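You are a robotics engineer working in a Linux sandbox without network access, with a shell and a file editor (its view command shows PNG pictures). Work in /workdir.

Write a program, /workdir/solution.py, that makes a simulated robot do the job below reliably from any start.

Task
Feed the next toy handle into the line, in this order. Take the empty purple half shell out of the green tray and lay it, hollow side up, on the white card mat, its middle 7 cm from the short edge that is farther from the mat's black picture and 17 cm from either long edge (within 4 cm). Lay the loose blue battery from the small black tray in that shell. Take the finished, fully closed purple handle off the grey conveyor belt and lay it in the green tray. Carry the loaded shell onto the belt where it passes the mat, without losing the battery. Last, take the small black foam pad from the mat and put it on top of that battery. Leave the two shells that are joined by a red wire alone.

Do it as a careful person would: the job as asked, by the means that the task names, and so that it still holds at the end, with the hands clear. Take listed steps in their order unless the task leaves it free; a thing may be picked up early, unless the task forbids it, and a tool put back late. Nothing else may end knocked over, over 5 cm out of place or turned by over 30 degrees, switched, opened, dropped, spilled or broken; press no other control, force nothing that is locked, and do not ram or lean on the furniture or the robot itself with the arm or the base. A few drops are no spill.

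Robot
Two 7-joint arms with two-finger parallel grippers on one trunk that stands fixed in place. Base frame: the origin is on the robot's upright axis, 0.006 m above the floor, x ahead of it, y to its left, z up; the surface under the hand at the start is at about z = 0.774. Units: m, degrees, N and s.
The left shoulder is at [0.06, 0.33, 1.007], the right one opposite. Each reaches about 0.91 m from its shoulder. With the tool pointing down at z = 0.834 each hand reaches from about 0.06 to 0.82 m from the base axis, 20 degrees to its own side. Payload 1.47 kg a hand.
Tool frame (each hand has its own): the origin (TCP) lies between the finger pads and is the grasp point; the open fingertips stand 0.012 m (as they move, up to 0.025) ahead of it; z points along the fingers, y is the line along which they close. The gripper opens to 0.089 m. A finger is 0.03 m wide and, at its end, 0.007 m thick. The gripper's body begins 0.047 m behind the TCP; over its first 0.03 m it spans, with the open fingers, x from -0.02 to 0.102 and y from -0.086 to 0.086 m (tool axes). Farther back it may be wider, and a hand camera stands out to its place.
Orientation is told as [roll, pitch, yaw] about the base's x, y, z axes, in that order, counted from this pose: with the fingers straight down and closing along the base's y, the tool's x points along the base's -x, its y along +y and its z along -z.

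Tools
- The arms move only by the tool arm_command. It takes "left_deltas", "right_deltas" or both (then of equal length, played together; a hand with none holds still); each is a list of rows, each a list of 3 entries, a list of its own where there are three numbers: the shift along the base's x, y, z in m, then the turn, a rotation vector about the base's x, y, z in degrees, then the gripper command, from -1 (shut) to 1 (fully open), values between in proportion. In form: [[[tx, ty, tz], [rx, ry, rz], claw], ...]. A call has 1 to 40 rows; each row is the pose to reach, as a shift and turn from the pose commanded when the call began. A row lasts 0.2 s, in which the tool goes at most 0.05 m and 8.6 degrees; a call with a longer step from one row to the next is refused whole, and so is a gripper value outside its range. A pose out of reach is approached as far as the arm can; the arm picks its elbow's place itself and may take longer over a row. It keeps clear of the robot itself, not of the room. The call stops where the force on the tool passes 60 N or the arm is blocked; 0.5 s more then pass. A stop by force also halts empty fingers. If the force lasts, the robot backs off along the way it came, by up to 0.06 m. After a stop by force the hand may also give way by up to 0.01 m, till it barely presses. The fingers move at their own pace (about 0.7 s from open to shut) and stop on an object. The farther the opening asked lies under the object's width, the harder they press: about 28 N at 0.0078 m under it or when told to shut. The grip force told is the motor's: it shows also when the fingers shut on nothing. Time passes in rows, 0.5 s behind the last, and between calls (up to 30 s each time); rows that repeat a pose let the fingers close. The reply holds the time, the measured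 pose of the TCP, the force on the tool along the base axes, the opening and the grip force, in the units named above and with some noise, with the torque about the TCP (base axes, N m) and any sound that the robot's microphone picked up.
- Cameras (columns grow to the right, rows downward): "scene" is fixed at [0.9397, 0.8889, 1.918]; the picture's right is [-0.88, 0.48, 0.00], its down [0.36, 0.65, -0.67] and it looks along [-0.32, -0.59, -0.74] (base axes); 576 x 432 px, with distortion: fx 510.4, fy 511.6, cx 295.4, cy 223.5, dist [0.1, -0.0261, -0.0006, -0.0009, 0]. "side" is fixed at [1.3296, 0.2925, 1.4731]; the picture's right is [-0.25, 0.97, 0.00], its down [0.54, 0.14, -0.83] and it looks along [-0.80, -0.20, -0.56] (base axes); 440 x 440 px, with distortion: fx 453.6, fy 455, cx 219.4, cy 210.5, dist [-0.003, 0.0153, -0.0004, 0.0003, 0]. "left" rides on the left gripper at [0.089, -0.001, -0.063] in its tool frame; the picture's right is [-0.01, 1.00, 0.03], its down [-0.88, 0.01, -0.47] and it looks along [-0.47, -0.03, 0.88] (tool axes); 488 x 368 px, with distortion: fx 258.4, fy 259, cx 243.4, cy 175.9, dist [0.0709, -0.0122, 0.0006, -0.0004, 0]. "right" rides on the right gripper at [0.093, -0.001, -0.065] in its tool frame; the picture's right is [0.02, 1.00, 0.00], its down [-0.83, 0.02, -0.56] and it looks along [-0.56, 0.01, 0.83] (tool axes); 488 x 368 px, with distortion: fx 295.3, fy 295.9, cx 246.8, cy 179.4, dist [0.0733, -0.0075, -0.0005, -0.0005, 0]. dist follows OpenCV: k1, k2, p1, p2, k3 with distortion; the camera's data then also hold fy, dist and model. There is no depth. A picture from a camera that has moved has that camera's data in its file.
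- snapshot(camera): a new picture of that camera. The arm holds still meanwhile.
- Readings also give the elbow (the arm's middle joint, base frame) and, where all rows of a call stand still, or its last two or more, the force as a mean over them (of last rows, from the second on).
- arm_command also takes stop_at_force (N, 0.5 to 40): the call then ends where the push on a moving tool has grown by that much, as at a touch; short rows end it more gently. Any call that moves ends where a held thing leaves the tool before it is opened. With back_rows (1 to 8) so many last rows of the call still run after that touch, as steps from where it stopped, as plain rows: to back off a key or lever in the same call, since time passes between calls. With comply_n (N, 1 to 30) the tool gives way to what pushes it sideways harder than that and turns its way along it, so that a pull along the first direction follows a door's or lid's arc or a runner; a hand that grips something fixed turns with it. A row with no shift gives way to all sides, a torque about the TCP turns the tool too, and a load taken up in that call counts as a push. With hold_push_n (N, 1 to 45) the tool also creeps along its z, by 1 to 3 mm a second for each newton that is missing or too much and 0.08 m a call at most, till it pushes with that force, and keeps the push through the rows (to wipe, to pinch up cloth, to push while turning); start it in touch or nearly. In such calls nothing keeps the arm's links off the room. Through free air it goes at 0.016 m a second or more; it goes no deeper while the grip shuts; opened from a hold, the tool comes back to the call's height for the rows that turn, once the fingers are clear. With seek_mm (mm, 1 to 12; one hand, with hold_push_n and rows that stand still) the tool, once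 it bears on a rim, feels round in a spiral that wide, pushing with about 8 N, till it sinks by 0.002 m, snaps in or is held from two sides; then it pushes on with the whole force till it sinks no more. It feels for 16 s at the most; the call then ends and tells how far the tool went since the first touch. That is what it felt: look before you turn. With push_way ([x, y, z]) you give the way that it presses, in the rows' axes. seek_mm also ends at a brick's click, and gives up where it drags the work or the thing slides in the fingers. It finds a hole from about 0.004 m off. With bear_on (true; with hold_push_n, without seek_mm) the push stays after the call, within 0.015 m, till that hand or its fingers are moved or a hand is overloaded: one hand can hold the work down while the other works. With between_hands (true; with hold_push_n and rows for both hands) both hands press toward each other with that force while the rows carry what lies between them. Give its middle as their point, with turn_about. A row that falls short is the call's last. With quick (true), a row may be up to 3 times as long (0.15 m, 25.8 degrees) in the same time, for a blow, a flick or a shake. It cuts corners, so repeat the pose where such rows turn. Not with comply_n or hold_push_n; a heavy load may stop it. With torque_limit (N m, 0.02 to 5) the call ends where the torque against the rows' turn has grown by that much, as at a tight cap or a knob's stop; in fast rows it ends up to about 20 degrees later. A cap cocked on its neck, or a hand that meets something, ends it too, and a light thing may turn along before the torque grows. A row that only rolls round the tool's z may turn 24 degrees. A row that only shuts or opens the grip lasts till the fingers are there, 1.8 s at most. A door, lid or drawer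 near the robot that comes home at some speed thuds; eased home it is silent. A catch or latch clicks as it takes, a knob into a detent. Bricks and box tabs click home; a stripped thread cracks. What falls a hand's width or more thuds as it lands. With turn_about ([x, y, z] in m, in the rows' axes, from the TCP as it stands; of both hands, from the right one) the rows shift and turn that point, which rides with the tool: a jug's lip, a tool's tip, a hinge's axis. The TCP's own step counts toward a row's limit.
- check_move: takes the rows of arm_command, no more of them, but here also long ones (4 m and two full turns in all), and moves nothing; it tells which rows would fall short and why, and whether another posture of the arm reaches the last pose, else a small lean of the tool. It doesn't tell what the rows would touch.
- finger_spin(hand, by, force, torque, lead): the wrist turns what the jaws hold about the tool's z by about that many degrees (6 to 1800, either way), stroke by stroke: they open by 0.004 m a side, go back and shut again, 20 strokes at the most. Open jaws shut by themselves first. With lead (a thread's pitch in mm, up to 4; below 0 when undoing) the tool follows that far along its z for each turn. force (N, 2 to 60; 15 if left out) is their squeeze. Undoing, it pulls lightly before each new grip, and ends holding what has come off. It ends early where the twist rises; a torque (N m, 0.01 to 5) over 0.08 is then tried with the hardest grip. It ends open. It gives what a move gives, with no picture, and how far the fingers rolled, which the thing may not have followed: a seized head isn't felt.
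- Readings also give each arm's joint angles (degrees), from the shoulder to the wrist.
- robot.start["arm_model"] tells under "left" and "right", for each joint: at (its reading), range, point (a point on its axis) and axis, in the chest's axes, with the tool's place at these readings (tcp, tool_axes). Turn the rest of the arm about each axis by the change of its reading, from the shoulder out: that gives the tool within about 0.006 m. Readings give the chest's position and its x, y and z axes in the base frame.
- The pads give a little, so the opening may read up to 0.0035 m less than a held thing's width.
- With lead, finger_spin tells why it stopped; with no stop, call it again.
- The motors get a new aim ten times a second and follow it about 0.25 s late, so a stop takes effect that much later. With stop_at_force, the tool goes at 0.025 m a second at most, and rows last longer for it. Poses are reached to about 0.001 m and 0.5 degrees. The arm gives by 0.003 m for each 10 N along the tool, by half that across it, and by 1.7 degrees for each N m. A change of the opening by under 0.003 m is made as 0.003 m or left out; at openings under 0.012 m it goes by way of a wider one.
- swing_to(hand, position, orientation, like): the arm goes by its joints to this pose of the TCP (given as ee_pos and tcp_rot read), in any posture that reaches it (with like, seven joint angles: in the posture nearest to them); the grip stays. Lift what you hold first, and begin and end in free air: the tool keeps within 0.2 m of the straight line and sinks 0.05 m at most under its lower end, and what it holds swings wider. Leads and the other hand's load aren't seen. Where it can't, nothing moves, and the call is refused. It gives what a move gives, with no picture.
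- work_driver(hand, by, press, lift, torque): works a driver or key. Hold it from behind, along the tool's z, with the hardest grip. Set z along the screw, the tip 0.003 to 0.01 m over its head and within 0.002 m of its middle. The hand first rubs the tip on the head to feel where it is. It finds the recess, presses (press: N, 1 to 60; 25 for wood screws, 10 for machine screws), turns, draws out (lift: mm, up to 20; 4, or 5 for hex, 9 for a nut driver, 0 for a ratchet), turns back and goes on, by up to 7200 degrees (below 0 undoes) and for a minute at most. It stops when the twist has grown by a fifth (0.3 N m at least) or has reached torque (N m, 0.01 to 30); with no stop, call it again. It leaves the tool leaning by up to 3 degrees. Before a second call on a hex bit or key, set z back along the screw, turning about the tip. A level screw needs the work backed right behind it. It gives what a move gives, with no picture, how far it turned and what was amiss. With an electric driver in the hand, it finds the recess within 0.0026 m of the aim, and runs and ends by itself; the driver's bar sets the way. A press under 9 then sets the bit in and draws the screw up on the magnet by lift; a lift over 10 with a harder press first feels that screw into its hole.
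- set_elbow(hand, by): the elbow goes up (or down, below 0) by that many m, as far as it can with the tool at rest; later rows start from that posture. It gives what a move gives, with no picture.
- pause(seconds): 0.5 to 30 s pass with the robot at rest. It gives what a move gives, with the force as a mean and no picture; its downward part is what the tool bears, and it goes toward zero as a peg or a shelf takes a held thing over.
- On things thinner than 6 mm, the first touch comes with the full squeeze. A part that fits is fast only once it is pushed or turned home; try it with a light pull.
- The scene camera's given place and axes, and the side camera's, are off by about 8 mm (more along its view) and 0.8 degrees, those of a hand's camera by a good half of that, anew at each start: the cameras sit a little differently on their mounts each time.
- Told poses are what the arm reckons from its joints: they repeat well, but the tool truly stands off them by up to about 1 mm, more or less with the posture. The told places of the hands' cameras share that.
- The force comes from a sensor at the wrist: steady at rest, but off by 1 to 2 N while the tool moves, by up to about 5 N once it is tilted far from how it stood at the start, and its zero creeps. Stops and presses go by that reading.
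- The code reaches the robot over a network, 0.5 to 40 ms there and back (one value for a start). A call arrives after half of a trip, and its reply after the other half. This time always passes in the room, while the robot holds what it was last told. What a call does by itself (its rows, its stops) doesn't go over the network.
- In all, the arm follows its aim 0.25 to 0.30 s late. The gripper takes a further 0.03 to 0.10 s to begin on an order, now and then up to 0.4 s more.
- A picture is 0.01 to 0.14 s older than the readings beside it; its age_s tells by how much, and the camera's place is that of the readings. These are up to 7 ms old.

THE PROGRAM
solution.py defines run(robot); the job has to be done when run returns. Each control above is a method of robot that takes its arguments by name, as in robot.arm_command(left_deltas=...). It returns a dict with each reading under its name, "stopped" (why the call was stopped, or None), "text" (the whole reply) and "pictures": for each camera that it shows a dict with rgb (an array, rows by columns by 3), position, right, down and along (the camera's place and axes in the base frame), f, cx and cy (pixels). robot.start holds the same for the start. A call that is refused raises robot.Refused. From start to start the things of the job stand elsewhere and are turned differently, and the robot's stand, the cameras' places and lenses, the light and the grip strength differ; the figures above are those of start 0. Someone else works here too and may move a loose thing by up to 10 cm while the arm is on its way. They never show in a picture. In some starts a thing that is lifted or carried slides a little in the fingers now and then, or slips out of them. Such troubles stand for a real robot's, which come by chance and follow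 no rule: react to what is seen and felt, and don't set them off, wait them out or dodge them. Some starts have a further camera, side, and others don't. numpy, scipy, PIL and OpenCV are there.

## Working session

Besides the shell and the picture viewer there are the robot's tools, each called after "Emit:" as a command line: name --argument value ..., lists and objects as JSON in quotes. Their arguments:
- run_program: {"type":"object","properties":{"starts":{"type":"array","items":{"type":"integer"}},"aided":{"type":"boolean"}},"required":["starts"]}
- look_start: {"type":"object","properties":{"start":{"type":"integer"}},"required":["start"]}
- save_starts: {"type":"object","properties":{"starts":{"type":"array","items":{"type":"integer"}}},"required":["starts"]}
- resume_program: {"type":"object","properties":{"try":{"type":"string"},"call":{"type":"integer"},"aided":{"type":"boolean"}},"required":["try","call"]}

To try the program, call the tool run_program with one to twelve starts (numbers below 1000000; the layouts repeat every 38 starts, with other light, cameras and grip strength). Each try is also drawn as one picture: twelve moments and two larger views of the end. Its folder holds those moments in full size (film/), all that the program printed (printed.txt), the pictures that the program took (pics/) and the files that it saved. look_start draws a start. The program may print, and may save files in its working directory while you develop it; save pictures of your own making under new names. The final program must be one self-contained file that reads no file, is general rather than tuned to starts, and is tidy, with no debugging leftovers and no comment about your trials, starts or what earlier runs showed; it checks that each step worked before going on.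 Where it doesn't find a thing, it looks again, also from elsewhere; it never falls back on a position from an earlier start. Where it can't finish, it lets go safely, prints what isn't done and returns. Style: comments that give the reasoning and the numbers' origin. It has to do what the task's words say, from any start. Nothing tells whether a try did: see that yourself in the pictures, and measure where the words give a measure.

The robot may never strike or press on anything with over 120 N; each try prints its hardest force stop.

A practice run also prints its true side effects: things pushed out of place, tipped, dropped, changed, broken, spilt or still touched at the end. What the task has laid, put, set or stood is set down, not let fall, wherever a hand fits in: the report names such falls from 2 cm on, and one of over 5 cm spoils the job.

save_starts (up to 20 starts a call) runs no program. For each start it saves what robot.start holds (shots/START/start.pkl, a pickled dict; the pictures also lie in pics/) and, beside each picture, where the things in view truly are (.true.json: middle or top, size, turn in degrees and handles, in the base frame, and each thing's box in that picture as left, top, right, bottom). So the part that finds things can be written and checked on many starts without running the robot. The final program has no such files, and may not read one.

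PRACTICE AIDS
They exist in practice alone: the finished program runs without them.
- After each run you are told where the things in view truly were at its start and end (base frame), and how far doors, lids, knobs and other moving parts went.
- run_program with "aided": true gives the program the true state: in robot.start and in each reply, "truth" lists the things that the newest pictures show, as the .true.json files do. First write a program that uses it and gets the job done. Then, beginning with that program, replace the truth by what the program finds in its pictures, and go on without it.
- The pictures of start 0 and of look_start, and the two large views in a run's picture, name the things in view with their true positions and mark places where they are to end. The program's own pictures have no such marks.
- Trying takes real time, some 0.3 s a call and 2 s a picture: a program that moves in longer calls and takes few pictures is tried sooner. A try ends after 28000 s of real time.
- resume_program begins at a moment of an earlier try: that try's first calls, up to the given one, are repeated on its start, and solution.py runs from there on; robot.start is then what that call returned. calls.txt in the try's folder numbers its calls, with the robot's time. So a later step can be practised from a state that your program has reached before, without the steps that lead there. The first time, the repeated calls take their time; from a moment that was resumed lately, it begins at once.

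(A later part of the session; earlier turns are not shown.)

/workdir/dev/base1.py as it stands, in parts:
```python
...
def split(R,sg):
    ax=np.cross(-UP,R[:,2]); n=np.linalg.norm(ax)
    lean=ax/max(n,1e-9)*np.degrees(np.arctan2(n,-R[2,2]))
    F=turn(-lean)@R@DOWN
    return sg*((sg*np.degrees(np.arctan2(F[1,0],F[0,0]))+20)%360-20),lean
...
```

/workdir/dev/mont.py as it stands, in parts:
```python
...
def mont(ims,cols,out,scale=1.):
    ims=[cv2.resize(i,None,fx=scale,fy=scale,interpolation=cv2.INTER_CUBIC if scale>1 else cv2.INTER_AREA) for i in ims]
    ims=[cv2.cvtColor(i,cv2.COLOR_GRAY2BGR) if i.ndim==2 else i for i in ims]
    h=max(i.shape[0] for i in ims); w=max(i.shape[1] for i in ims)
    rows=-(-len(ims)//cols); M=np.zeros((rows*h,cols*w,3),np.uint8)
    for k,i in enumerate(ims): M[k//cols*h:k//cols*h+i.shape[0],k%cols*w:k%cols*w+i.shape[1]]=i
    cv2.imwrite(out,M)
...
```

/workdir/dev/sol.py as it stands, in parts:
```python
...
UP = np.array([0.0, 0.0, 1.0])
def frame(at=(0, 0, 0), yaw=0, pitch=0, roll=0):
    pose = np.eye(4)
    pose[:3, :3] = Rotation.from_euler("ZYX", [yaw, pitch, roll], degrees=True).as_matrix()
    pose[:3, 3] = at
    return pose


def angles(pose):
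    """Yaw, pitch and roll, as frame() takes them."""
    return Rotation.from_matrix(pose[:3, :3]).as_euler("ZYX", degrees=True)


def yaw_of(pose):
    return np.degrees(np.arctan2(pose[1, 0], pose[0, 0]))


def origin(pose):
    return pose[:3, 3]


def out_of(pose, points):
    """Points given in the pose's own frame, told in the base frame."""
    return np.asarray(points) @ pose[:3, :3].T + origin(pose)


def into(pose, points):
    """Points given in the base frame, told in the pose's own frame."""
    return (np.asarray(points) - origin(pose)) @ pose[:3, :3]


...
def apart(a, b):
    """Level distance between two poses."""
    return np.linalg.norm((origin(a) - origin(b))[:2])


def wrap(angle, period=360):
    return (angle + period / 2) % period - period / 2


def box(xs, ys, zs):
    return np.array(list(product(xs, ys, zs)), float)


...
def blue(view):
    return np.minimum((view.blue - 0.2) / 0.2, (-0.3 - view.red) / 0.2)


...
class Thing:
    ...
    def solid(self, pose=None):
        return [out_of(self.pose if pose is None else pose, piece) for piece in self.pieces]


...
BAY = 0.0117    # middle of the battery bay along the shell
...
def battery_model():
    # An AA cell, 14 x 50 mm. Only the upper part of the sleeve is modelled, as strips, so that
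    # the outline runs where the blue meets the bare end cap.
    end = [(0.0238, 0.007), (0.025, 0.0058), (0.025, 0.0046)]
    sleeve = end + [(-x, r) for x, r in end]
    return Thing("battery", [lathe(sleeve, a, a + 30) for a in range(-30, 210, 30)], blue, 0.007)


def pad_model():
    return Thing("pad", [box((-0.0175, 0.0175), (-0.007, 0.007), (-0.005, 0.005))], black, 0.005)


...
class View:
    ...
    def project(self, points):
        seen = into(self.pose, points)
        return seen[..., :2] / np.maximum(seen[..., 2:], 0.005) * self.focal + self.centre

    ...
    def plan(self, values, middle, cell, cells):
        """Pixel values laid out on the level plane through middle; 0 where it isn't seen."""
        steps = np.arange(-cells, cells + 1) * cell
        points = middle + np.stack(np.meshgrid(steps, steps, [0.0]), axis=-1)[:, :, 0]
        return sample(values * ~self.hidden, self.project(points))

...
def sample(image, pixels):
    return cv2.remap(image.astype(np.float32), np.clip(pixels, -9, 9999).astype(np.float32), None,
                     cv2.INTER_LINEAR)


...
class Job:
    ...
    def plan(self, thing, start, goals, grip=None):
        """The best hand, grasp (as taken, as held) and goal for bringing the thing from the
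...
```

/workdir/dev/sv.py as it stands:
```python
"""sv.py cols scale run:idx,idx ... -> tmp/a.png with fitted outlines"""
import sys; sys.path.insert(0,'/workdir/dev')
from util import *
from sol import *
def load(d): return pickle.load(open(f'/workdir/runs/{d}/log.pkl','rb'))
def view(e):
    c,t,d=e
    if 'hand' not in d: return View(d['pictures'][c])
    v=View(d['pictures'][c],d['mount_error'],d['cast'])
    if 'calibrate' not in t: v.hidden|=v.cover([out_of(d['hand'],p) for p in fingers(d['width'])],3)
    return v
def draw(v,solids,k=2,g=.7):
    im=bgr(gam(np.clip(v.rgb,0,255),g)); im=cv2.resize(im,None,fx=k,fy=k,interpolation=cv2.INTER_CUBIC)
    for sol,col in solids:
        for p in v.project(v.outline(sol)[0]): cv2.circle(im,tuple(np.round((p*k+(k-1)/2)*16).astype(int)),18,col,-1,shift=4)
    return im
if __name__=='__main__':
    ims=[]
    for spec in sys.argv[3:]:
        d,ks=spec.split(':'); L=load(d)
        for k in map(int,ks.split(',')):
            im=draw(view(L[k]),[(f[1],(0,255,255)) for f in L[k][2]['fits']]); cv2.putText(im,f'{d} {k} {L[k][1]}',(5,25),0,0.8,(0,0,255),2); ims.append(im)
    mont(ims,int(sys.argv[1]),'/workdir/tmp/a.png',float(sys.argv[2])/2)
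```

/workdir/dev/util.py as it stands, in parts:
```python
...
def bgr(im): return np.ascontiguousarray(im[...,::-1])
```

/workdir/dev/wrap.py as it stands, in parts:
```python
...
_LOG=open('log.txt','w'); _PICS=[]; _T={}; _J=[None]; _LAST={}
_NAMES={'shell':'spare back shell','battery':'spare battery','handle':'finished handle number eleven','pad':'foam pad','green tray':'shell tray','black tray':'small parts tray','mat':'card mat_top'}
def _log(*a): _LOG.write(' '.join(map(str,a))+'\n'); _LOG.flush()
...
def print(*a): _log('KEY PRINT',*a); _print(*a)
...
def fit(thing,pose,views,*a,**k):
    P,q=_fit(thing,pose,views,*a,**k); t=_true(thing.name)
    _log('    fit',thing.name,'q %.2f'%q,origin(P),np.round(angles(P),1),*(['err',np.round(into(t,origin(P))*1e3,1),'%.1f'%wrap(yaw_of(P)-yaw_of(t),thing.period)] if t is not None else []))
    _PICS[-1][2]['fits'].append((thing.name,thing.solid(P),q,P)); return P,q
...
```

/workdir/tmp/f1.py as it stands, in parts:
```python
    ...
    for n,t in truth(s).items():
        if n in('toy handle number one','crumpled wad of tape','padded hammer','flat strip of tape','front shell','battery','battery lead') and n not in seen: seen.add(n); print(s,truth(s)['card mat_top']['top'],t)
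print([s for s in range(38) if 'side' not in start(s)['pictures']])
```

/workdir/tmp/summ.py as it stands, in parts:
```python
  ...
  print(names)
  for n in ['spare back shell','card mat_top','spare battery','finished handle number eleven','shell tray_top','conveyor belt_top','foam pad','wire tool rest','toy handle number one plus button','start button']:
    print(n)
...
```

```bash
cd /workdir; cat > tmp/t7.py <<'EOF'
import sys; sys.path.insert(0,'dev')
from sv import *
import os
def tr(d,n,off=(0,0,0)): t=d['T'][n]; return frame(t['centre'],t['yaw']+90)@frame(off)
for r in sorted(os.listdir('runs')):
    if not r.startswith(tuple(sys.argv[1:])): continue
    L=load(r); o=[r]
    for k,(c,t,d) in enumerate(L):
        if t=='battery_to_shell/place_on':
            S=tr(d,'spare back shell',(-.0004,0,.0093)); B=tr(d,'spare battery'); H=frame((0,0,0),yaw_of(d['hand'])); f={x[0]:x[3] for x in d['fits']}
            e=lambda a,b:np.round(into(H,origin(a)-origin(b))*1e3,1)
            d2=L[k+1][2]; S2=tr(d2,'spare back shell',(-.0004,0,.0093))
            o+=[c[0],'lean %3d'%-angles(d['hand'])[1],'neck','cam ' if abs(wrap(yaw_of(S)-yaw_of(H)))<90 else 'away','shell',e(f['shell'],S),'bat',e(f['battery'],B),'after',np.round(into(S2,origin(tr(d2,'spare battery')))*1e3,1),d2['T']['spare battery']['tilt'],'lev %.1f'%((d['level']-d['T']['card mat_top']['top'][2])*1e3)]
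    print(*o)
EOF
python3 tmp/t7.py 016 017; python3 - <<'EOF'
import sys; sys.path.insert(0,'/workdir/dev')
from sv import *
ims=[]
for r,k in (('017_start22',20),('017_start22',21),('017_start15',20),('017_start13',17)):
    L=load(r)
    if k!=21: k=[i for i,e in enumerate(L) if e[1]=='battery_to_shell/place_on'][0]
    v=view(L[k]); x=int(v.project(origin(L[k][2]['poses']['shell']))[0]*3)
    ims.append(draw(v,[(f[1],(0,255,255)) for f in L[k][2]['fits']],3,.6)[:900,x-150:x+150])
mont(ims,4,'/workdir/tmp/a.png',1.0)
EOF
```

```text
016_start2 r lean   0 neck cam  shell [-0.2  0.1 -0.1] bat [ 0.9 -0.2 -0.1] after [10.5  1.1 -7.3] 0 lev -0.5
016_start26 l lean  11 neck away shell [-1.7  0.6  0.3] bat [0.3 0.2 0.6] after [14.4 -0.  -7.3] 1 lev -0.3
017_start0 r lean  12 neck away shell [-1.4  0.2  0.4] bat [ 1.3 -0.2  0.2] after [11.4  0.4 -7.3] 11 lev -0.1
017_start13 l lean  19 neck cam  shell [-0.1  0.4 -0.4] bat [1.  0.5 0.2] after [10.4  0.2 -8.3] 0 lev 0.2
017_start15 r lean  12 neck cam  shell [-0.  -0.4  0.2] bat [ 0.1  0.2 -0.6] after [10.4 -0.2 -7.3] 3 lev -0.1
017_start19 l lean  12 neck cam  shell [ 0.2 -0.4 -0.2] bat [-0.4 -0.3 -0.1] after [12.4  0.6 -7.3] 8 lev 0.3
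017_start22 l lean   0 neck cam  shell [-1.4 -0.1 -0.4] bat [ 0.4 -0.   0.5] after [ 9.4  0.5 -3.3] 9 lev 0.1
017_start24 l lean  12 neck cam  shell [-0.7 -0.7 -0.3] bat [0.3 0.4 0.4] after [10.4 -2.2 -7.3] 23 lev 0.3
017_start30 l lean  11 neck cam  shell [ 0.5 -0.   0. ] bat [-0.1  0.2 -0.1] after [11.4 -0.5 -7.3] 0 lev -0.3
017_start32 l lean  30 neck cam  shell [ 0.7  0.8 -0.5] bat [ 1.   0.6 -0.6] after [10.4  0.5 -7.3] 1 lev 0.4
017_start35 r lean  12 neck cam  shell [-0.9  0.6  0.3] bat [ 0.6  0.7 -0.1] after [ 9.6  1.  -7.3] 0 lev -0.0
017_start37 l lean   0 neck cam  shell [-0.3  0.1  0.4] bat [-0.1 -0.4 -0.1] after [10.4 -0.5 -7.3] 7 lev 0.0
```

View /workdir/tmp/a.png

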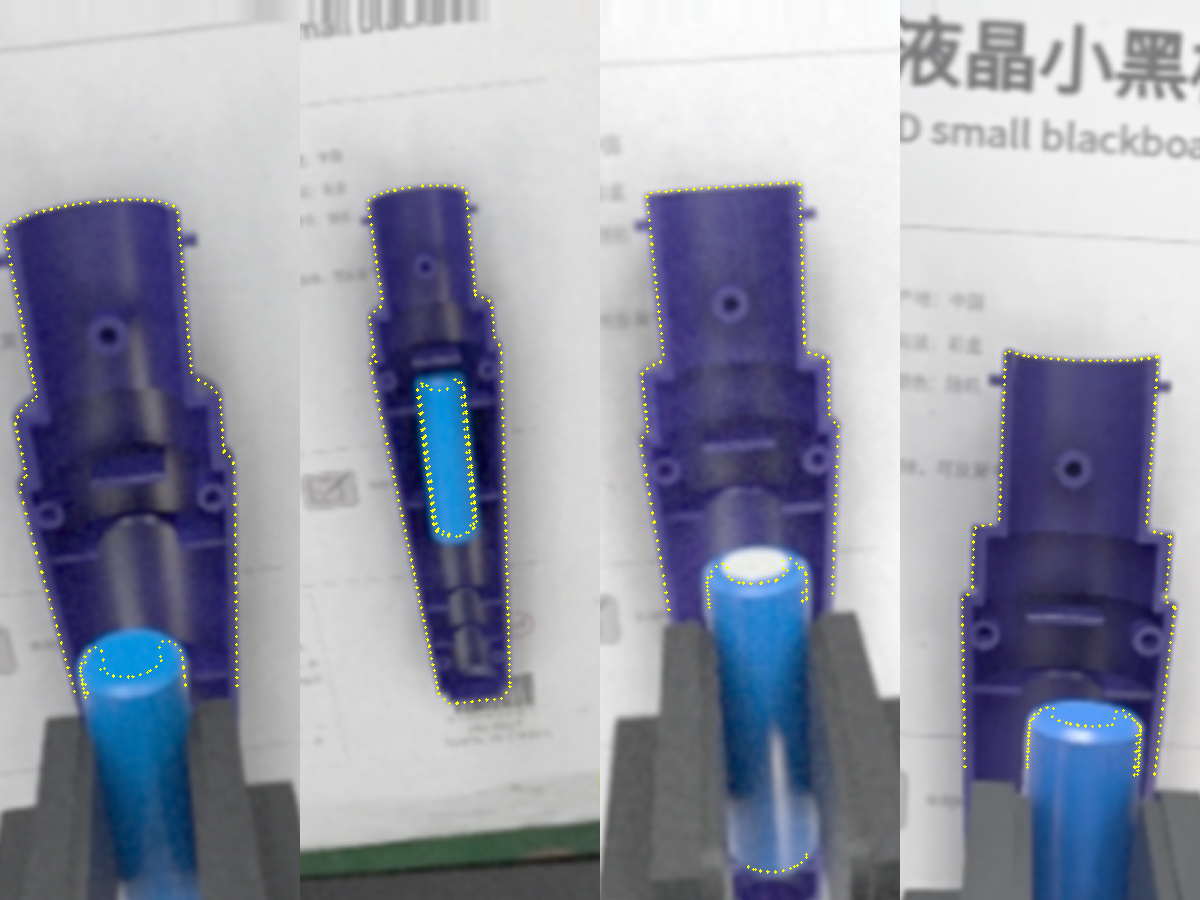

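```bash
cd /workdir; cat > tmp/pads.py <<'EOF'
import sys; sys.path.insert(0,'/workdir/dev')
from sv import *
import os
def padpose(d):
    t=d['T']['foam pad']
    if 'corners' not in t: return frame(t['centre'],t['yaw']+90)
    K=np.array(t['corners']); e=max((K[1]-K[0],K[2]-K[1]),key=np.linalg.norm); return frame(t['centre'],np.degrees(np.arctan2(e[1],e[0])))
def padviews(pref):
    for r in sorted(os.listdir('/workdir/runs')):
        if r.startswith(pref):
            for k,e in enumerate(load(r)):
                if e[1].startswith('pad_to'): yield r,k,e
if __name__=='__main__':
    ims=[]; n={}
    for r,k,e in padviews(('016','017')):
        n[r]=n.get(r,0)+1
        if n[r]>4 or len(n)>10: continue
        v=view(e); P=padpose(e[2]); c=origin(P)+.005*UP
        g=np.arange(-90,90)*.0005; X=c+np.stack(np.meshgrid(g,g,[0.]),-1)[:,:,0].transpose(1,0,2)*(-1,-1,1)
        im=sample(v.rgb,v.project(X)); im=bgr(np.clip(im/np.median(im)*100,0,255).astype(np.uint8)); cv2.putText(im,f'{r[9:]} {k}',(2,12),0,.4,(0,0,255)); ims.append(im)
    mont(ims,8,'/workdir/tmp/a.png',1.0)
EOF
python3 tmp/pads.py
```

```text
(no output)
```

View /workdir/tmp/a.png

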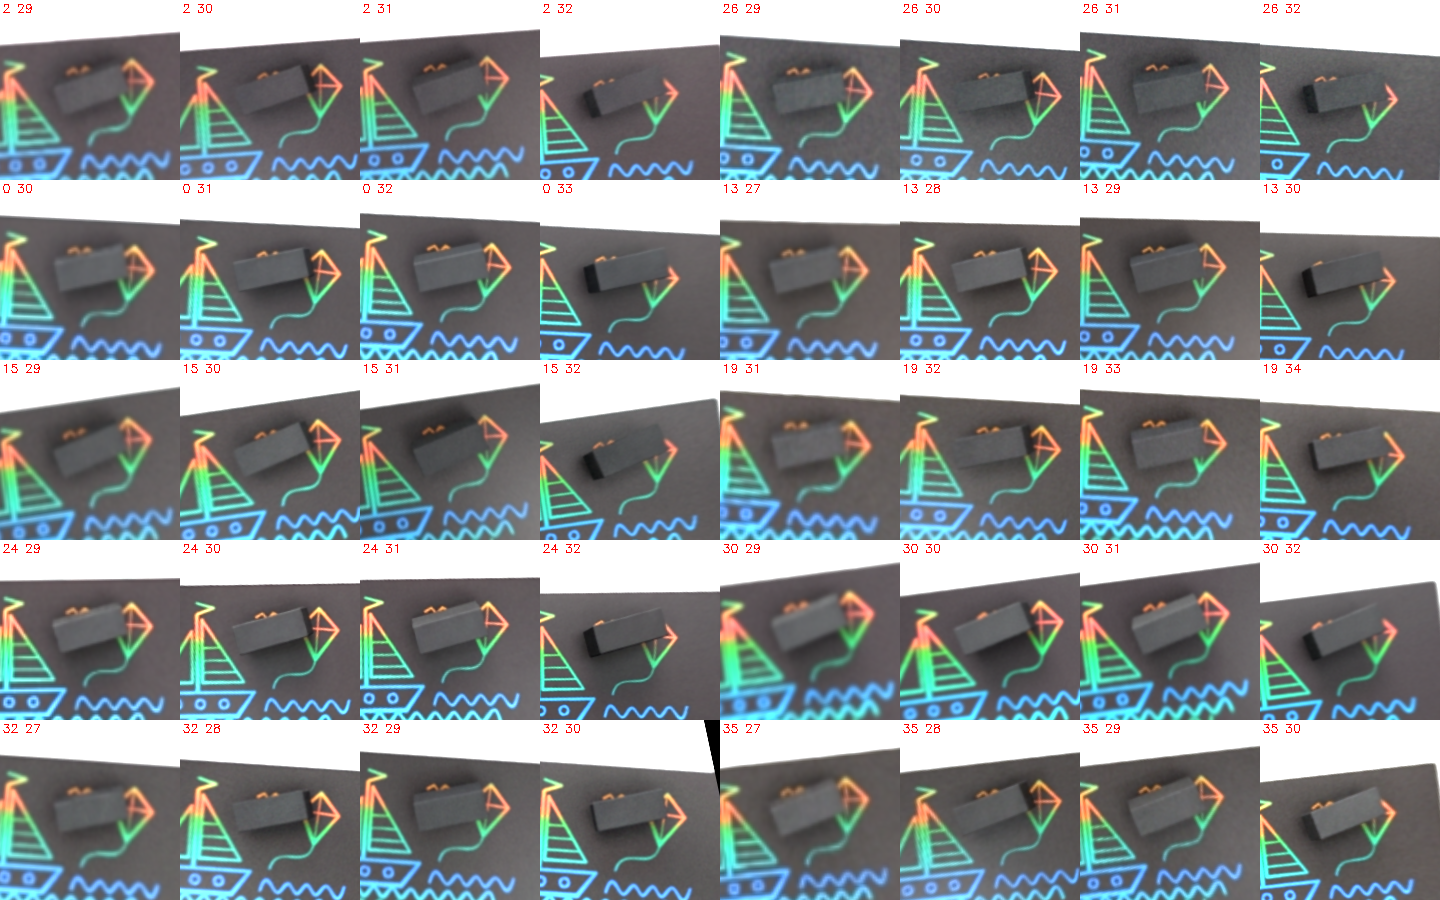

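```bash
cd /workdir; cat > tmp/pd.py <<'EOF'
from pads import *
import time
def search_block(thing, view, middle, radius, S=0.045, RI=0.03, SAT=0.25, sig=0.7):
    cell=0.001; cells=int(radius/cell)+30
    top=middle+thing.height/2*UP
    light=cv2.GaussianBlur(view.plan(view.light,top,cell,cells),(0,0),sig)
    grey=view.plan(np.hypot(view.blue,view.red)<SAT,top,cell,cells)>0.99
    grey=cv2.erode(grey.astype(np.float32),np.ones((5,5)))
    gy,gx=np.gradient(light)
    plain=np.clip(1.5-np.hypot(gx,gy)/RI,0,1)*(light<-0.4)*(view.plan(np.hypot(view.blue,view.red)<SAT,top,cell,cells))
    layers=np.dstack([gx*grey,gy*grey,plain]).astype(np.float32)
    a,b=round(thing.length/2/cell-.1),round(thing.width/2/cell)
    found=[]
    for yaw in range(0,180,6):
        M=cv2.getRotationMatrix2D((cells,cells),yaw,1)
        x,y,p=cv2.split(cv2.warpAffine(layers,M,light.shape))
        c,s=M[0,:2]
        du=np.abs(cv2.blur(np.clip((c*x+s*y)/S,-1,1),(1,2*b-1)))
        dv=np.abs(cv2.blur(np.clip((c*y-s*x)/S,-1,1),(2*a-1,1)))
        sides=[np.roll(du,k,1) for k in(-a,a)]+[np.roll(dv,k,0) for k in(-b,b)]
        m=(np.prod(np.add(sides,0.1),axis=0)**.25-0.1)*cv2.blur(p,(2*a-5,2*b-5))**2
        for _ in range(3):
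            _,v,_,at=cv2.minMaxLoc(m); cv2.circle(m,at,20,0,-1)
            found.append((v,frame(middle,yaw)@frame(((at[0]-cells)*cell,(at[1]-cells)*cell,0))))
    found.sort(key=lambda f:-f[0]); out=[]
    for f in found:
        if all(apart(f[1],o[1])>0.015 for o in out): out.append(f)
    return out[:3]
if __name__=='__main__':
    D=[]; n={}
    for r,k,e in padviews(('016','017')):
        n[r]=n.get(r,0)+1
        P=padpose(e[2])
        if e[2].get('load') or origin(P)[2]>e[2]['level']+.0066: continue
        if n[r]>4 and apart(P,D[-1][3])<.01 and n[r]%4==1: n[r]+=0
        D.append((r,k,view(e),P,n[r]))
    pad=pad_model()
    for kw in eval(sys.argv[1]):
        R=[]; t=time.time()
        for r,k,v,P,i in D:
            f=search_block(pad,v,origin(P)+(.0203,-.0304,0),.14,**kw)
            good=[x for x in f if apart(x[1],P)<.005]; bad=[x for x in f if apart(x[1],P)>=.005]
            R.append((good[0][0] if good else 0,bad[0][0],apart(good[0][1],P)*1e3 if good else 99,abs(wrap(yaw_of(good[0][1])-yaw_of(P),180)) if good else 99))
            if len(sys.argv)>2 and (R[-1][0]<R[-1][1]+.2): print(r,k,i,np.round(R[-1],2),np.round((origin(bad[0][1])-origin(P))*1e3))
        R=np.array(R); print(kw,len(R),'true',np.round(np.percentile(R[:,0],[0,5,25,50]),2),'false',np.round(np.percentile(R[:,1],[50,75,95,100]),2),'margin',np.round(np.percentile(R[:,0]-R[:,1],[0,5,25]),2),'err',np.round(np.percentile(R[:,2:],95,axis=0),1),'%.2fs'%((time.time()-t)/len(R)))
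EOF
cd tmp; python3 pd.py "[{},dict(S=.025),dict(S=.08),dict(RI=.02),dict(RI=.05),dict(SAT=.18)]"
```

```text
{} 107 true [0.   0.   0.42 0.5 ] false [0.4  0.43 0.48 0.51] margin [-0.49 -0.24  0.01] err [99. 99.] 0.14s
{'S': 0.025} 107 true [0.   0.   0.48 0.61] false [0.54 0.58 0.62 0.66] margin [-0.66 -0.57 -0.03] err [99. 99.] 0.13s
{'S': 0.08} 107 true [0.   0.   0.33 0.38] false [0.32 0.34 0.38 0.41] margin [-0.4  -0.32 -0.01] err [99. 99.] 0.13s
{'RI': 0.02} 107 true [0.   0.   0.39 0.46] false [0.35 0.37 0.4  0.43] margin [-0.37 -0.16  0.04] err [99. 99.] 0.13s
{'RI': 0.05} 107 true [0.   0.   0.41 0.52] false [0.49 0.54 0.6  0.64] margin [-0.6  -0.54 -0.09] err [99. 99.] 0.14s
{'SAT': 0.18} 107 true [0.   0.   0.39 0.46] false [0.4  0.43 0.48 0.51] margin [-0.49 -0.39 -0.02] err [99. 99.] 0.13s
```

```bash
cd /workdir/tmp; cat > pd2.py <<'EOF'
from pd import *
pad=pad_model(); ims=[]
for r,k in (('016_start2',30),('017_start15',31),('017_start30',29),('017_start19',34),('017_start32',28),('017_start35',40)):
    e=load(r)[k]; v=view(e); P=padpose(e[2]); f=search_block(pad,v,origin(P)+(.0203,-.0304,0),.14)
    im=draw(v,[(pad.solid(p),c) for (m,p),c in zip(f,((0,0,255),(0,255,255),(255,255,0)))],2,.5); cv2.putText(im,' '.join('%.2f'%m for m,p in f),(5,35),0,1.2,(0,0,255),2); ims.append(im)
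mont(ims,3,'a.png',.5)
EOF
python3 pd2.py
```

```text
(no output)
```

View /workdir/tmp/a.png

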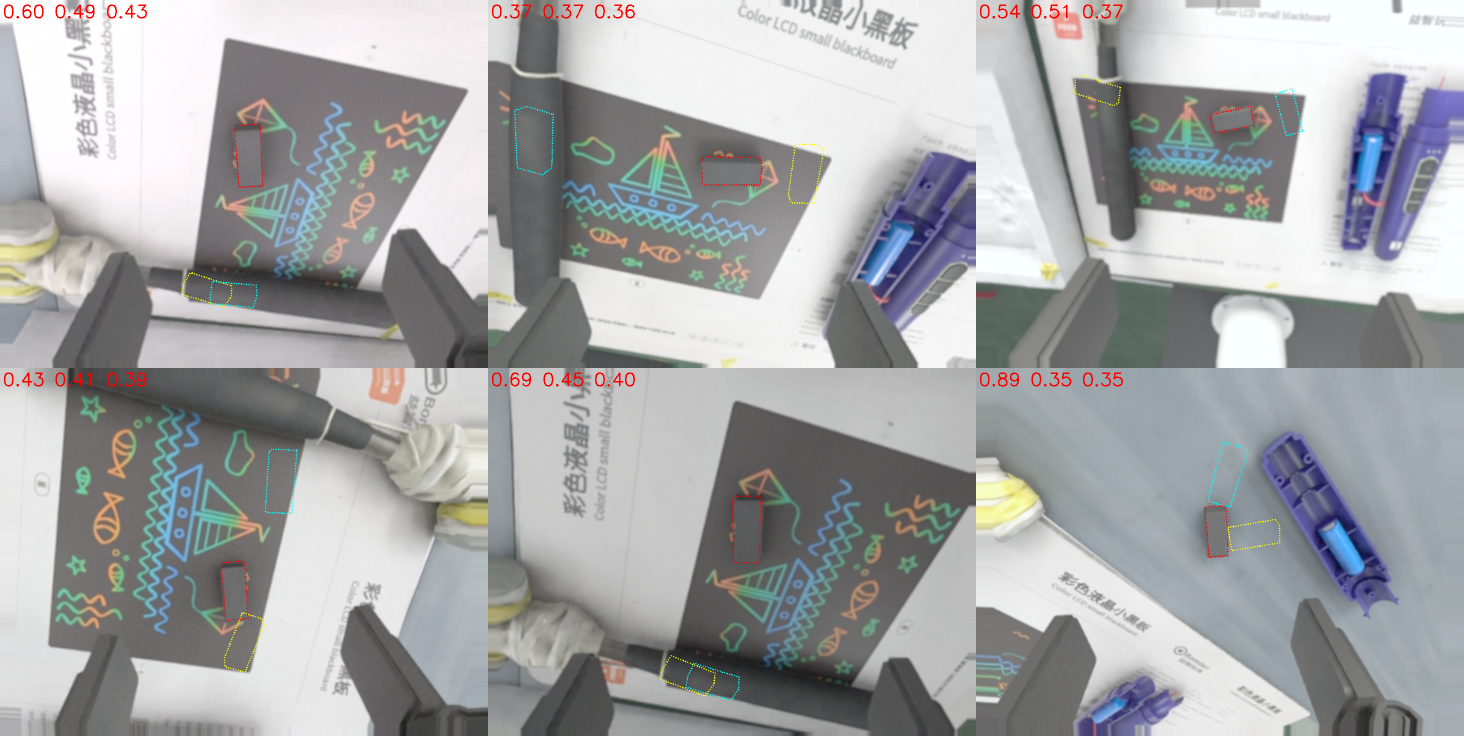

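```bash
cd /workdir/tmp; cat > pd.py <<'EOF'
from pads import *
import time
def search_block(thing, views, middle, radius, S=0.03, RI=0.02, SAT=0.3, sig=0.6, hp=2.0, eps=0.03, er=3, dk=-0.8, comb=np.mean, pw=2):
    cell=0.001; cells=int(radius/cell)+30
    top=middle+thing.height/2*UP; stacks=[]
    for view in views:
        light=cv2.GaussianBlur(view.plan(view.light,top,cell,cells),(0,0),sig)
        grey=view.plan(np.hypot(view.blue,view.red)<SAT,top,cell,cells)
        plain=np.clip(1.5-np.hypot(*np.gradient(light))/RI,0,1)*(light<dk)*grey
        gy,gx=np.gradient(light-cv2.GaussianBlur(light,(0,0),hp)); ry,rx=np.gradient(light)
        keep=cv2.erode(grey,np.ones((er,er)))*(gx*rx+gy*ry>0.25*(rx**2+ry**2))*np.minimum(1,np.hypot(rx,ry)/(np.hypot(gx,gy)+1e-6))
        stacks.append(np.dstack([gx*keep,gy*keep,plain]).astype(np.float32))
    a,b=round(thing.length/2/cell-.1),round(thing.width/2/cell)
    found=[]
    for yaw in range(0,180,5):
        M=cv2.getRotationMatrix2D((cells,cells),yaw,1); c,s=M[0,:2]; sides=[]; pl=[]
        for st in stacks:
            x,y,p=cv2.split(cv2.warpAffine(st,M,light.shape))
            du=cv2.dilate(np.abs(cv2.blur(np.clip((c*x+s*y)/S,-1,1),(1,2*b-1))),np.ones((1,3)))
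            dv=cv2.dilate(np.abs(cv2.blur(np.clip((c*y-s*x)/S,-1,1),(2*a-1,1))),np.ones((3,1)))
            sides.append([np.roll(du,k,1) for k in(-a,a)]+[np.roll(dv,k,0) for k in(-b,b)]); pl.append(cv2.blur(p,(2*a-5,2*b-5)))
        m=(np.prod(comb(sides,axis=0)+eps,axis=0)**.25-eps)*np.mean(pl,axis=0)**pw
        for _ in range(3):
            _,v,_,at=cv2.minMaxLoc(m); cv2.circle(m,at,20,0,-1)
            found.append((v,frame(middle,yaw)@frame(((at[0]-cells)*cell,(at[1]-cells)*cell,0))))
    found.sort(key=lambda f:-f[0]); out=[]
    for f in found:
        if all(apart(f[1],o[1])>0.015 for o in out): out.append(f)
    return out[:3]
if __name__=='__main__':
    D={}
    for r,k,e in padviews(('016','017')):
        if len(D.setdefault(r,[]))<4: D[r].append((view(e),padpose(e[2])))
    pad=pad_model()
    for kw in eval(sys.argv[1]):
      for sets in ([[0],[1],[2],[3]],[[1,2],[2,3],[0,1]]):
        R=[]; t=time.time()
        for r,vs in D.items():
          for ix in sets:
            P=vs[0][1]; f=search_block(pad,[vs[i][0] for i in ix],origin(P)+(.0203,-.0304,0),.14,**kw)
            good=[x for x in f if apart(x[1],P)<.006]; bad=[x for x in f if apart(x[1],P)>=.006]
            R.append((good[0][0] if good else 0,bad[0][0],apart(good[0][1],P)*1e3 if good else 99,abs(wrap(yaw_of(good[0][1])-yaw_of(P),180)) if good else 99))
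            if len(sys.argv)>2 and (R[-1][0]<R[-1][1]+.15): print(r,ix,np.round(R[-1],2),np.round((origin(bad[0][1])-origin(P))*1e3))
        R=np.array(R); print(kw,len(ix),'true',np.round(np.percentile(R[:,0],[0,10,50]),2),'false',np.round(np.percentile(R[:,1],[50,90,100]),2),'ratio',np.round(np.percentile(R[:,0]/R[:,1],[0,10,50]),2),'err',np.round(np.percentile(R[:,2:],95,axis=0),1),'%.2fs'%((time.time()-t)/len(R)))
EOF
python3 pd.py "[{},dict(S=.015),dict(S=.05),dict(hp=3),dict(er=1),dict(SAT=.5),dict(comb=np.max)]" | sed 's/<function.*>/max/'
```

```text
{} 1 true [0.34 0.51 0.63] false [0.33 0.39 0.4 ] ratio [1.28 1.51 1.87] err [2.5 3.5] 0.22s
{} 2 true [0.42 0.55 0.69] false [0.22 0.26 0.29] ratio [2.04 2.26 3.03] err [2.3 3.3] 0.26s
{'S': 0.015} 1 true [0.44 0.62 0.75] false [0.42 0.46 0.5 ] ratio [1.15 1.45 1.81] err [2.9 4.6] 0.16s
{'S': 0.015} 2 true [0.49 0.63 0.76] false [0.29 0.34 0.35] ratio [1.62 1.92 2.63] err [2.3 3.3] 0.26s
{'S': 0.05} 1 true [0.28 0.39 0.51] false [0.28 0.33 0.35] ratio [1.27 1.37 1.67] err [2.7 3.4] 0.15s
{'S': 0.05} 2 true [0.34 0.44 0.56] false [0.19 0.22 0.24] ratio [2.14 2.37 3.03] err [2.  3.3] 0.25s
{'hp': 3} 1 true [0.38 0.54 0.67] false [0.36 0.43 0.47] ratio [1.27 1.42 1.75] err [2.6 3.5] 0.14s
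{'hp': 3} 2 true [0.44 0.58 0.73] false [0.24 0.29 0.32] ratio [2.01 2.3  2.83] err [2.3 3.3] 0.26s
{'er': 1} 1 true [0.42 0.55 0.66] false [0.41 0.47 0.52] ratio [1.09 1.2  1.53] err [2.2 3.5] 0.14s
{'er': 1} 2 true [0.46 0.55 0.69] false [0.29 0.32 0.36] ratio [1.63 2.03 2.29] err [2.  3.4] 0.25s
{'SAT': 0.5} 1 true [0.42 0.55 0.67] false [0.41 0.46 0.5 ] ratio [1.14 1.26 1.63] err [2.2 5. ] 0.15s
{'SAT': 0.5} 2 true [0.46 0.57 0.69] false [0.28 0.34 0.38] ratio [1.8  1.92 2.46] err [1.8 3.5] 0.27s
{'comb': max} 1 true [0.34 0.51 0.63] false [0.33 0.39 0.4 ] ratio [1.28 1.51 1.87] err [2.5 3.5] 0.15s
{'comb': max} 2 true [0.48 0.65 0.81] false [0.32 0.34 0.36] ratio [1.59 2.08 2.49] err [1.8 3.2] 0.26s
```

```bash
cd /workdir/tmp; cat > pd3.py <<'EOF'
from pd import *
pad=pad_model(); ims=[]; bat=battery_model()
for r in ('017_start0','017_start13','017_start15','017_start24','017_start30','017_start35','017_start37'):
    L=load(r); o=[]
    k0=[i for i,e in enumerate(L) if e[1].startswith('shell_to_belt')][-1]
    for k in (k0,-4,-3,-2):
        e=L[k]; v=view(e); S=e[2]['poses']['shell']
        for f in e[2]['fits']:
            if f[0]=='shell': S=f[3]
        seat=S@frame((BAY,0,.0045)); P,q=fit(pad,seat,[v],np.array([.005,.002,.0005,6,1,3]),(8,4,2))
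        f=search_block(pad,[v],origin(seat),.015)
        c=v.project(origin(seat)); k2=np.linalg.norm(origin(v.pose)-origin(seat))/.17*1.5
        im=draw(v,[(pad.solid(P),(0,255,255))],k2,.6); x,y=(c*k2).astype(int); ims.append(cv2.getRectSubPix(im,(180,180),(float(x),float(y))))
        sp=out_of(S@frame((BAY,0,-.001)),box(np.linspace(-.024,.024,13),(0,),(0,)))
        o.append('q %.2f m %.2f e %s '%(q,f[0][0],np.round(into(padpose(e[2]),origin(P))[:2]*1e3) if k<0 else '')+''.join('b' if z>0 else '.' for z in sample(blue(v),v.project(sp)[None])[0]))
    print(r[9:],*o,sep=' | ')
mont(ims,8,'a.png',1)
EOF
python3 pd3.py
```

```text
0 | q 0.00 m 0.02 e  bbbbbbbbbbbbb | q 0.93 m 0.29 e [ 1. -1.] bb..........b | q 0.99 m 0.31 e [ 1. -0.] bb........... | q 1.00 m 0.49 e [ 0. -1.] bb..........b
13 | q 0.00 m 0.07 e  bbbbbbbbbbbb. | q 0.93 m 0.59 e [ 0. -0.] bb..........b | q 0.99 m 0.42 e [1. 0.] bb........... | q 1.00 m 0.45 e [1. 0.] b..........b.
15 | q 0.21 m 0.01 e  bbbbbbbbbbbb. | q 0.51 m 0.26 e [0. 5.] bbb......bbb. | q 0.19 m 0.26 e [-1.  4.] bbb......bbb. | q 0.21 m 0.60 e [-1.  2.] b......bbbbb.
24 | q 0.04 m 0.05 e  bbbbbbbbbbbbb | q 0.93 m 0.57 e [0. 0.] bb........... | q 0.99 m 0.76 e [-0.  0.] bb........... | q 0.95 m 0.31 e [ 0. -0.] bb.........bb
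30 | q 0.00 m 0.07 e  bbbbbbbbbbbbb | q 0.94 m 0.49 e [ 2. -0.] ...........bb | q 0.99 m 0.09 e [ 1. -0.] ..........bbb | q 1.00 m 0.00 e [ 0. -0.] b..........b.
35 | q 0.00 m 0.05 e  bbbbbbbbbbbb. | q 0.95 m 0.75 e [2. 0.] bb........... | q 0.97 m 0.49 e [1. 0.] bb........... | q 0.99 m 0.43 e [ 1. -1.] b..........b.
37 | q 0.00 m 0.06 e  bbbbbbbbbbbbb | q 0.98 m 0.58 e [ 1. -1.] bb........... | q 1.00 m 0.03 e [ 1. -1.] bb........... | q 0.99 m 0.21 e [-0. -1.] b..........bb
```

View /workdir/tmp/a.png

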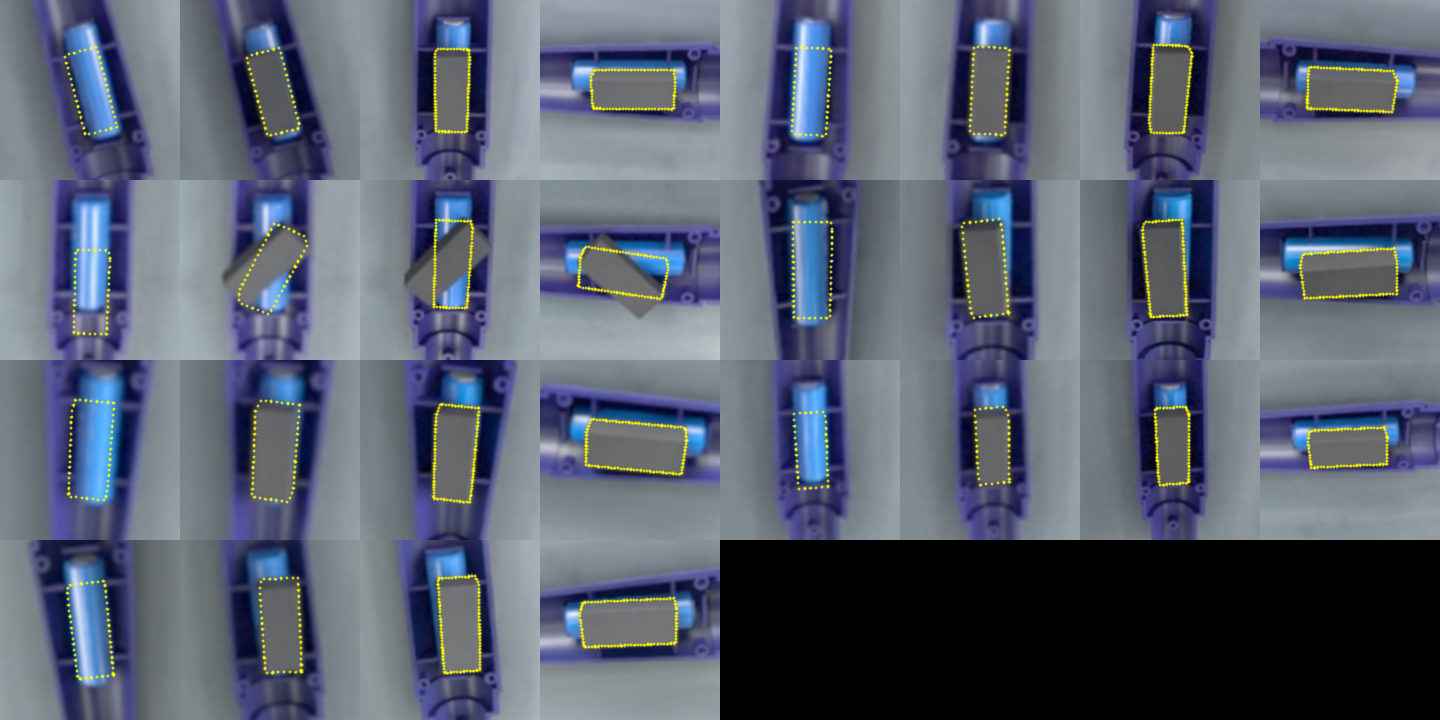

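```bash
cd /workdir/tmp; ../dev/lg 017_start15 236,250; python3 - <<'EOF'
from pd import *
for r in ('017_start15','017_start37','017_start24'):
  for c,t,d in load(r)[-5:]:
    p=d['T']['foam pad']; print(r,d['time'],t[-20:],p['centre'],round(yaw_of(padpose(d))),[k[2] for k in p['corners']],d['T']['spare battery']['tilt'])
print(p)
EOF
```

```text
 l 268.6 n 2 [.7392 .2946 .8606] [98 0 0] w .0113 1.2 F [.3 .0 .7] 
snap 33 left pad_to_battery/place_on
 in hand pad [ -.6 .2 -21.6] None
 fit pad q .96 [.7393 .294 .8382] [98.1 1.1 .3] err [-.1 -.3 -.8] -.1
 fit shell q .88 [.7379 .3068 .7939] [-82.2 -2.5 . ] err [ 1.7 .7 -.4] -.2
 l 269.8 n 3 [.7391 .2945 .8308] [98 0 0] w .0113 1.2 F [-.4 .0 .6] 
 l 271.8 n 7 [.7391 .295 .8211] [98 0 0] w .0113 1.6 F [.0 .1 1.0] T 
 l 272.9 n 2 [.7391 .295 .8211] [98 0 0] w .0265 .0 F [.0 .2 .8] 
 l 274.5 n 5 [.739 .2951 .8512] [98 0 0] w .0265 .1 F [-.1 .1 .6] 
 l 275.6 n 3 [.7393 .2948 .8897] [98 0 0] w .0265 .2 F [-.2 .1 .6] 
 l 277.1 n 4 [.7257 .3305 .97] [98 0 0] w .0265 .0 F [-.1 .2 .8] 
 l 278.7 n 2 [.7257 .3304 .97] [98 0 0] w .0889 .1 F [-.1 .2 .8] 
snap 34 left pad_to_battery/find/find/look
 search shell .67 [.738 .307] .35 [.73 .393] .26 [.745 .217]
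 fit shell q .82 [.7382 .3066 .7936] [-82. -2.6 .1] err [ 2. .9 -.7] .0
017_start15 268.6 _to_battery/place_on [0.739, 0.294, 0.839] 98 [0.834, 0.834, 0.834, 0.834] 5
017_start15 278.7 ttery/find/find/look [0.736, 0.299, 0.8] -128 [0.803, 0.802, 0.796, 0.798] 0
017_start15 281.2 pad_to_battery/look [0.736, 0.299, 0.8] -126 [0.803, 0.797, 0.796, 0.803] 4
017_start15 286.5 pad_to_battery/look [0.736, 0.299, 0.8] -126 [0.803, 0.797, 0.796, 0.803] 4
017_start15 292.8  [0.736, 0.299, 0.8] -126 [0.803, 0.797, 0.796, 0.803] 4
017_start37 267.6 _to_battery/place_on [0.675, 0.248, 0.845] 93 [0.841, 0.841, 0.841, 0.841] 6
017_start37 277.5 ttery/find/find/look [0.678, 0.25, 0.805] 90 [0.81, 0.81, 0.801, 0.801] 0
017_start37 279.8 pad_to_battery/look [0.678, 0.25, 0.805] 90 [0.81, 0.81, 0.801, 0.801] 0
017_start37 284.9 pad_to_battery/look [0.678, 0.25, 0.805] 90 [0.81, 0.81, 0.801, 0.801] 0
017_start37 291.0  [0.678, 0.25, 0.805] 90 [0.81, 0.81, 0.801, 0.801] 0
017_start24 254.4 _to_battery/place_on [0.69, 0.166, 0.848] 90 [0.844, 0.844, 0.844, 0.844] 24
017_start24 264.4 ttery/find/find/look [0.692, 0.167, 0.808] 97 [0.804, 0.804, 0.811, 0.811] 0
017_start24 266.8 pad_to_battery/look [0.692, 0.167, 0.808] 97 [0.804, 0.804, 0.811, 0.811] 0
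017_start24 271.9 pad_to_battery/look [0.692, 0.167, 0.808] 97 [0.804, 0.804, 0.811, 0.811] 0
017_start24 279.0  [0.692, 0.167, 0.808] 97 [0.804, 0.804, 0.811, 0.811] 0
{'name': 'foam pad', 'centre': [0.692, 0.167, 0.808], 'corners': [[0.702, 0.151, 0.804], [0.698, 0.185, 0.804], [0.682, 0.184, 0.811], [0.686, 0.149, 0.811]], 'top_z': 0.814}
```

```bash
cd /workdir; cat > dev/mv.py <<'EOF'
"""moves of things between snapshots that weren't made by a hand nearby"""
import sys; sys.path.insert(0,'/workdir/dev')
from sv import *
import os
N=['spare back shell','spare battery','finished handle number eleven','foam pad','shell tray','small parts tray','wire tool rest','toy handle number one','padded hammer']
for r in sorted(os.listdir('/workdir/runs')):
    if not r.startswith(tuple(sys.argv[1:])): continue
    last={}; o=[]
    for k,(c,t,d) in enumerate(load(r)):
        for n in N:
            if n in d['T']:
                p=np.array(d['T'][n]['centre'])
                if n in last and np.linalg.norm(p-last[n])>.0035: o.append('%d:%s%d'%(k,'SBHPTDWOM'[N.index(n)],np.linalg.norm(p-last[n])*1e3))
                last[n]=p
    print(r,*o)
EOF
python3 dev/mv.py 016 017; dev/lg 017_start19 64,76; dev/lg 017_start30 64,76
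```

```text
016_start2 12:S54 14:S345 18:B5 20:B135 21:B51 25:H511 28:S350 28:B344
016_start26 12:S54 14:S409 18:B14 20:B139 21:B51 25:H655 28:S335 28:B341
017_start0 13:S53 15:S397 19:B5 21:B136 22:B52 26:H582 29:S383 29:B385 34:P264 35:P41
017_start13 12:S29 14:S363 18:B133 19:B52 23:H601 26:S350 26:B344 31:P305 32:P40
017_start15 12:S53 14:S355 18:B9 20:B132 21:S58 21:B78 25:H578 28:S395 28:B380 33:P245 34:P39
017_start19 12:S55 12:T5 14:S402 22:B141 23:B51 27:H604 30:S322 30:B322 39:P33 43:P218
017_start22 12:S55 14:S428 18:B15 20:B133 21:B47 25:H653 28:S348 28:B344
017_start24 12:S31 14:S348 18:B7 20:B134 21:B51 25:H579 28:S351 28:B337 33:P320 34:P40
017_start30 12:S55 12:T5 14:S365 18:B6 20:B140 21:B52 25:H595 28:S348 28:B343 33:P311 34:P41
017_start32 12:S54 14:S344 18:B134 19:B52 23:H503 26:S357 26:B357 39:P34 47:P242 54:P251
017_start35 12:S52 14:S401 18:B145 19:B51 23:H617 26:S372 26:B359 31:P62 35:P320 36:P113 43:P111 44:P40
017_start37 12:S54 14:S376 18:B11 20:B136 21:B53 25:H570 30:S348 30:B335 35:P321 36:P40
 l 78.3 n 2 [.3478 -.3186 .8621] [ 3 -15 0] w .0888 .1 F [.2 -.3 .1] 
snap 11 left shell_to_mat/draw_shell_in/hover
 fit shell q .80 [ .3631 -.3336 .7941] [-177.7 -2.4 .2] err [ 1.3 .5 -.2] .3
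 l 79.9 n 2 [.3479 -.3187 .8626] [ 3 -15 0] w .0088 .1 F [-.2 -.1 .2] 
 l 82.1 n 8 [.3481 -.3181 .8297] [ 2 -15 0] w .0088 .0 F [.2 -.2 .3] T 
 l 84.3 n 8 [.3479 -.3181 .817] [ 2 -15 0] w .0088 .0 F [.0 -.3 .2] T 
 l 85.4 n 2 [.348 -.3183 .8186] [ 2 -15 0] w .0024 24.6 F [-.1 -.1 2.2] 
 l 88.4 n 12 [.3461 -.2646 .8194] [ 2 -15 0] w .0024 23.6 F [-.2 -.9 .8] T 
 l 89.4 n 2 [.3459 -.2646 .8181] [ 2 -15 0] w .01 .0 F [.1 -.1 .3] 
 l 90.9 n 5 [.3458 -.2653 .8485] [ 2 -15 0] w .01 .1 F [-.2 -.3 .3] 
 l 92.5 n 4 [.3469 -.2658 .9636] [ 3 -15 0] w .01 .1 F [.2 -.3 .1] 
 l 94.0 n 2 [.3467 -.266 .9632] [ 3 -15 0] w .0888 .0 F [-.1 -.2 .2] 
snap 12 left shell_to_mat/find/find/look
 l 80.0 n 3 [.3272 -.183 .9005] [ 7 -15 0] w .0888 .0 F [.2 -.1 -.1] 
 l 81.0 n 2 [.3268 -.1832 .8761] [ 7 -15 0] w .0888 .0 F [.0 .1 -.2] 
snap 11 left shell_to_mat/draw_shell_in/hover
 fit shell q .94 [ .3164 -.1696 .8075] [ 7.4 -2.5 -. ] err [-.1 .4 -.8] .4
 l 82.7 n 2 [.3268 -.1831 .8762] [ 7 -15 0] w .0103 .0 F [.1 .1 -.2] 
 l 84.9 n 8 [.3283 -.184 .8434] [ 7 -15 0] w .0103 .0 F [.4 .5 -.1] T 
 l 87.1 n 8 [.328 -.1844 .8315] [ 7 -15 0] w .0103 .0 F [.2 .4 -.3] T 
 l 88.3 n 2 [.3281 -.1844 .832] [ 7 -15 0] w .0023 23.7 F [.3 .3 1.1] 
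 l 91.2 n 12 [.3348 -.238 .8326] [ 7 -15 0] w .0023 24.6 F [.3 .4 .6] T 
 l 92.2 n 2 [.3347 -.238 .8326] [ 7 -15 0] w .0099 .0 F [.0 .4 -.1] 
 l 93.8 n 5 [.335 -.2378 .8628] [ 7 -15 0] w .0099 .0 F [.4 .4 -.2] 
 l 95.4 n 4 [.3534 -.2398 .9781] [7 0 0] w .0099 .0 F [.0 -.3 .4] 
 l 97.0 n 2 [.3536 -.2398 .9783] [7 0 0] w .0888 .0 F [.0 .1 .2] 
```

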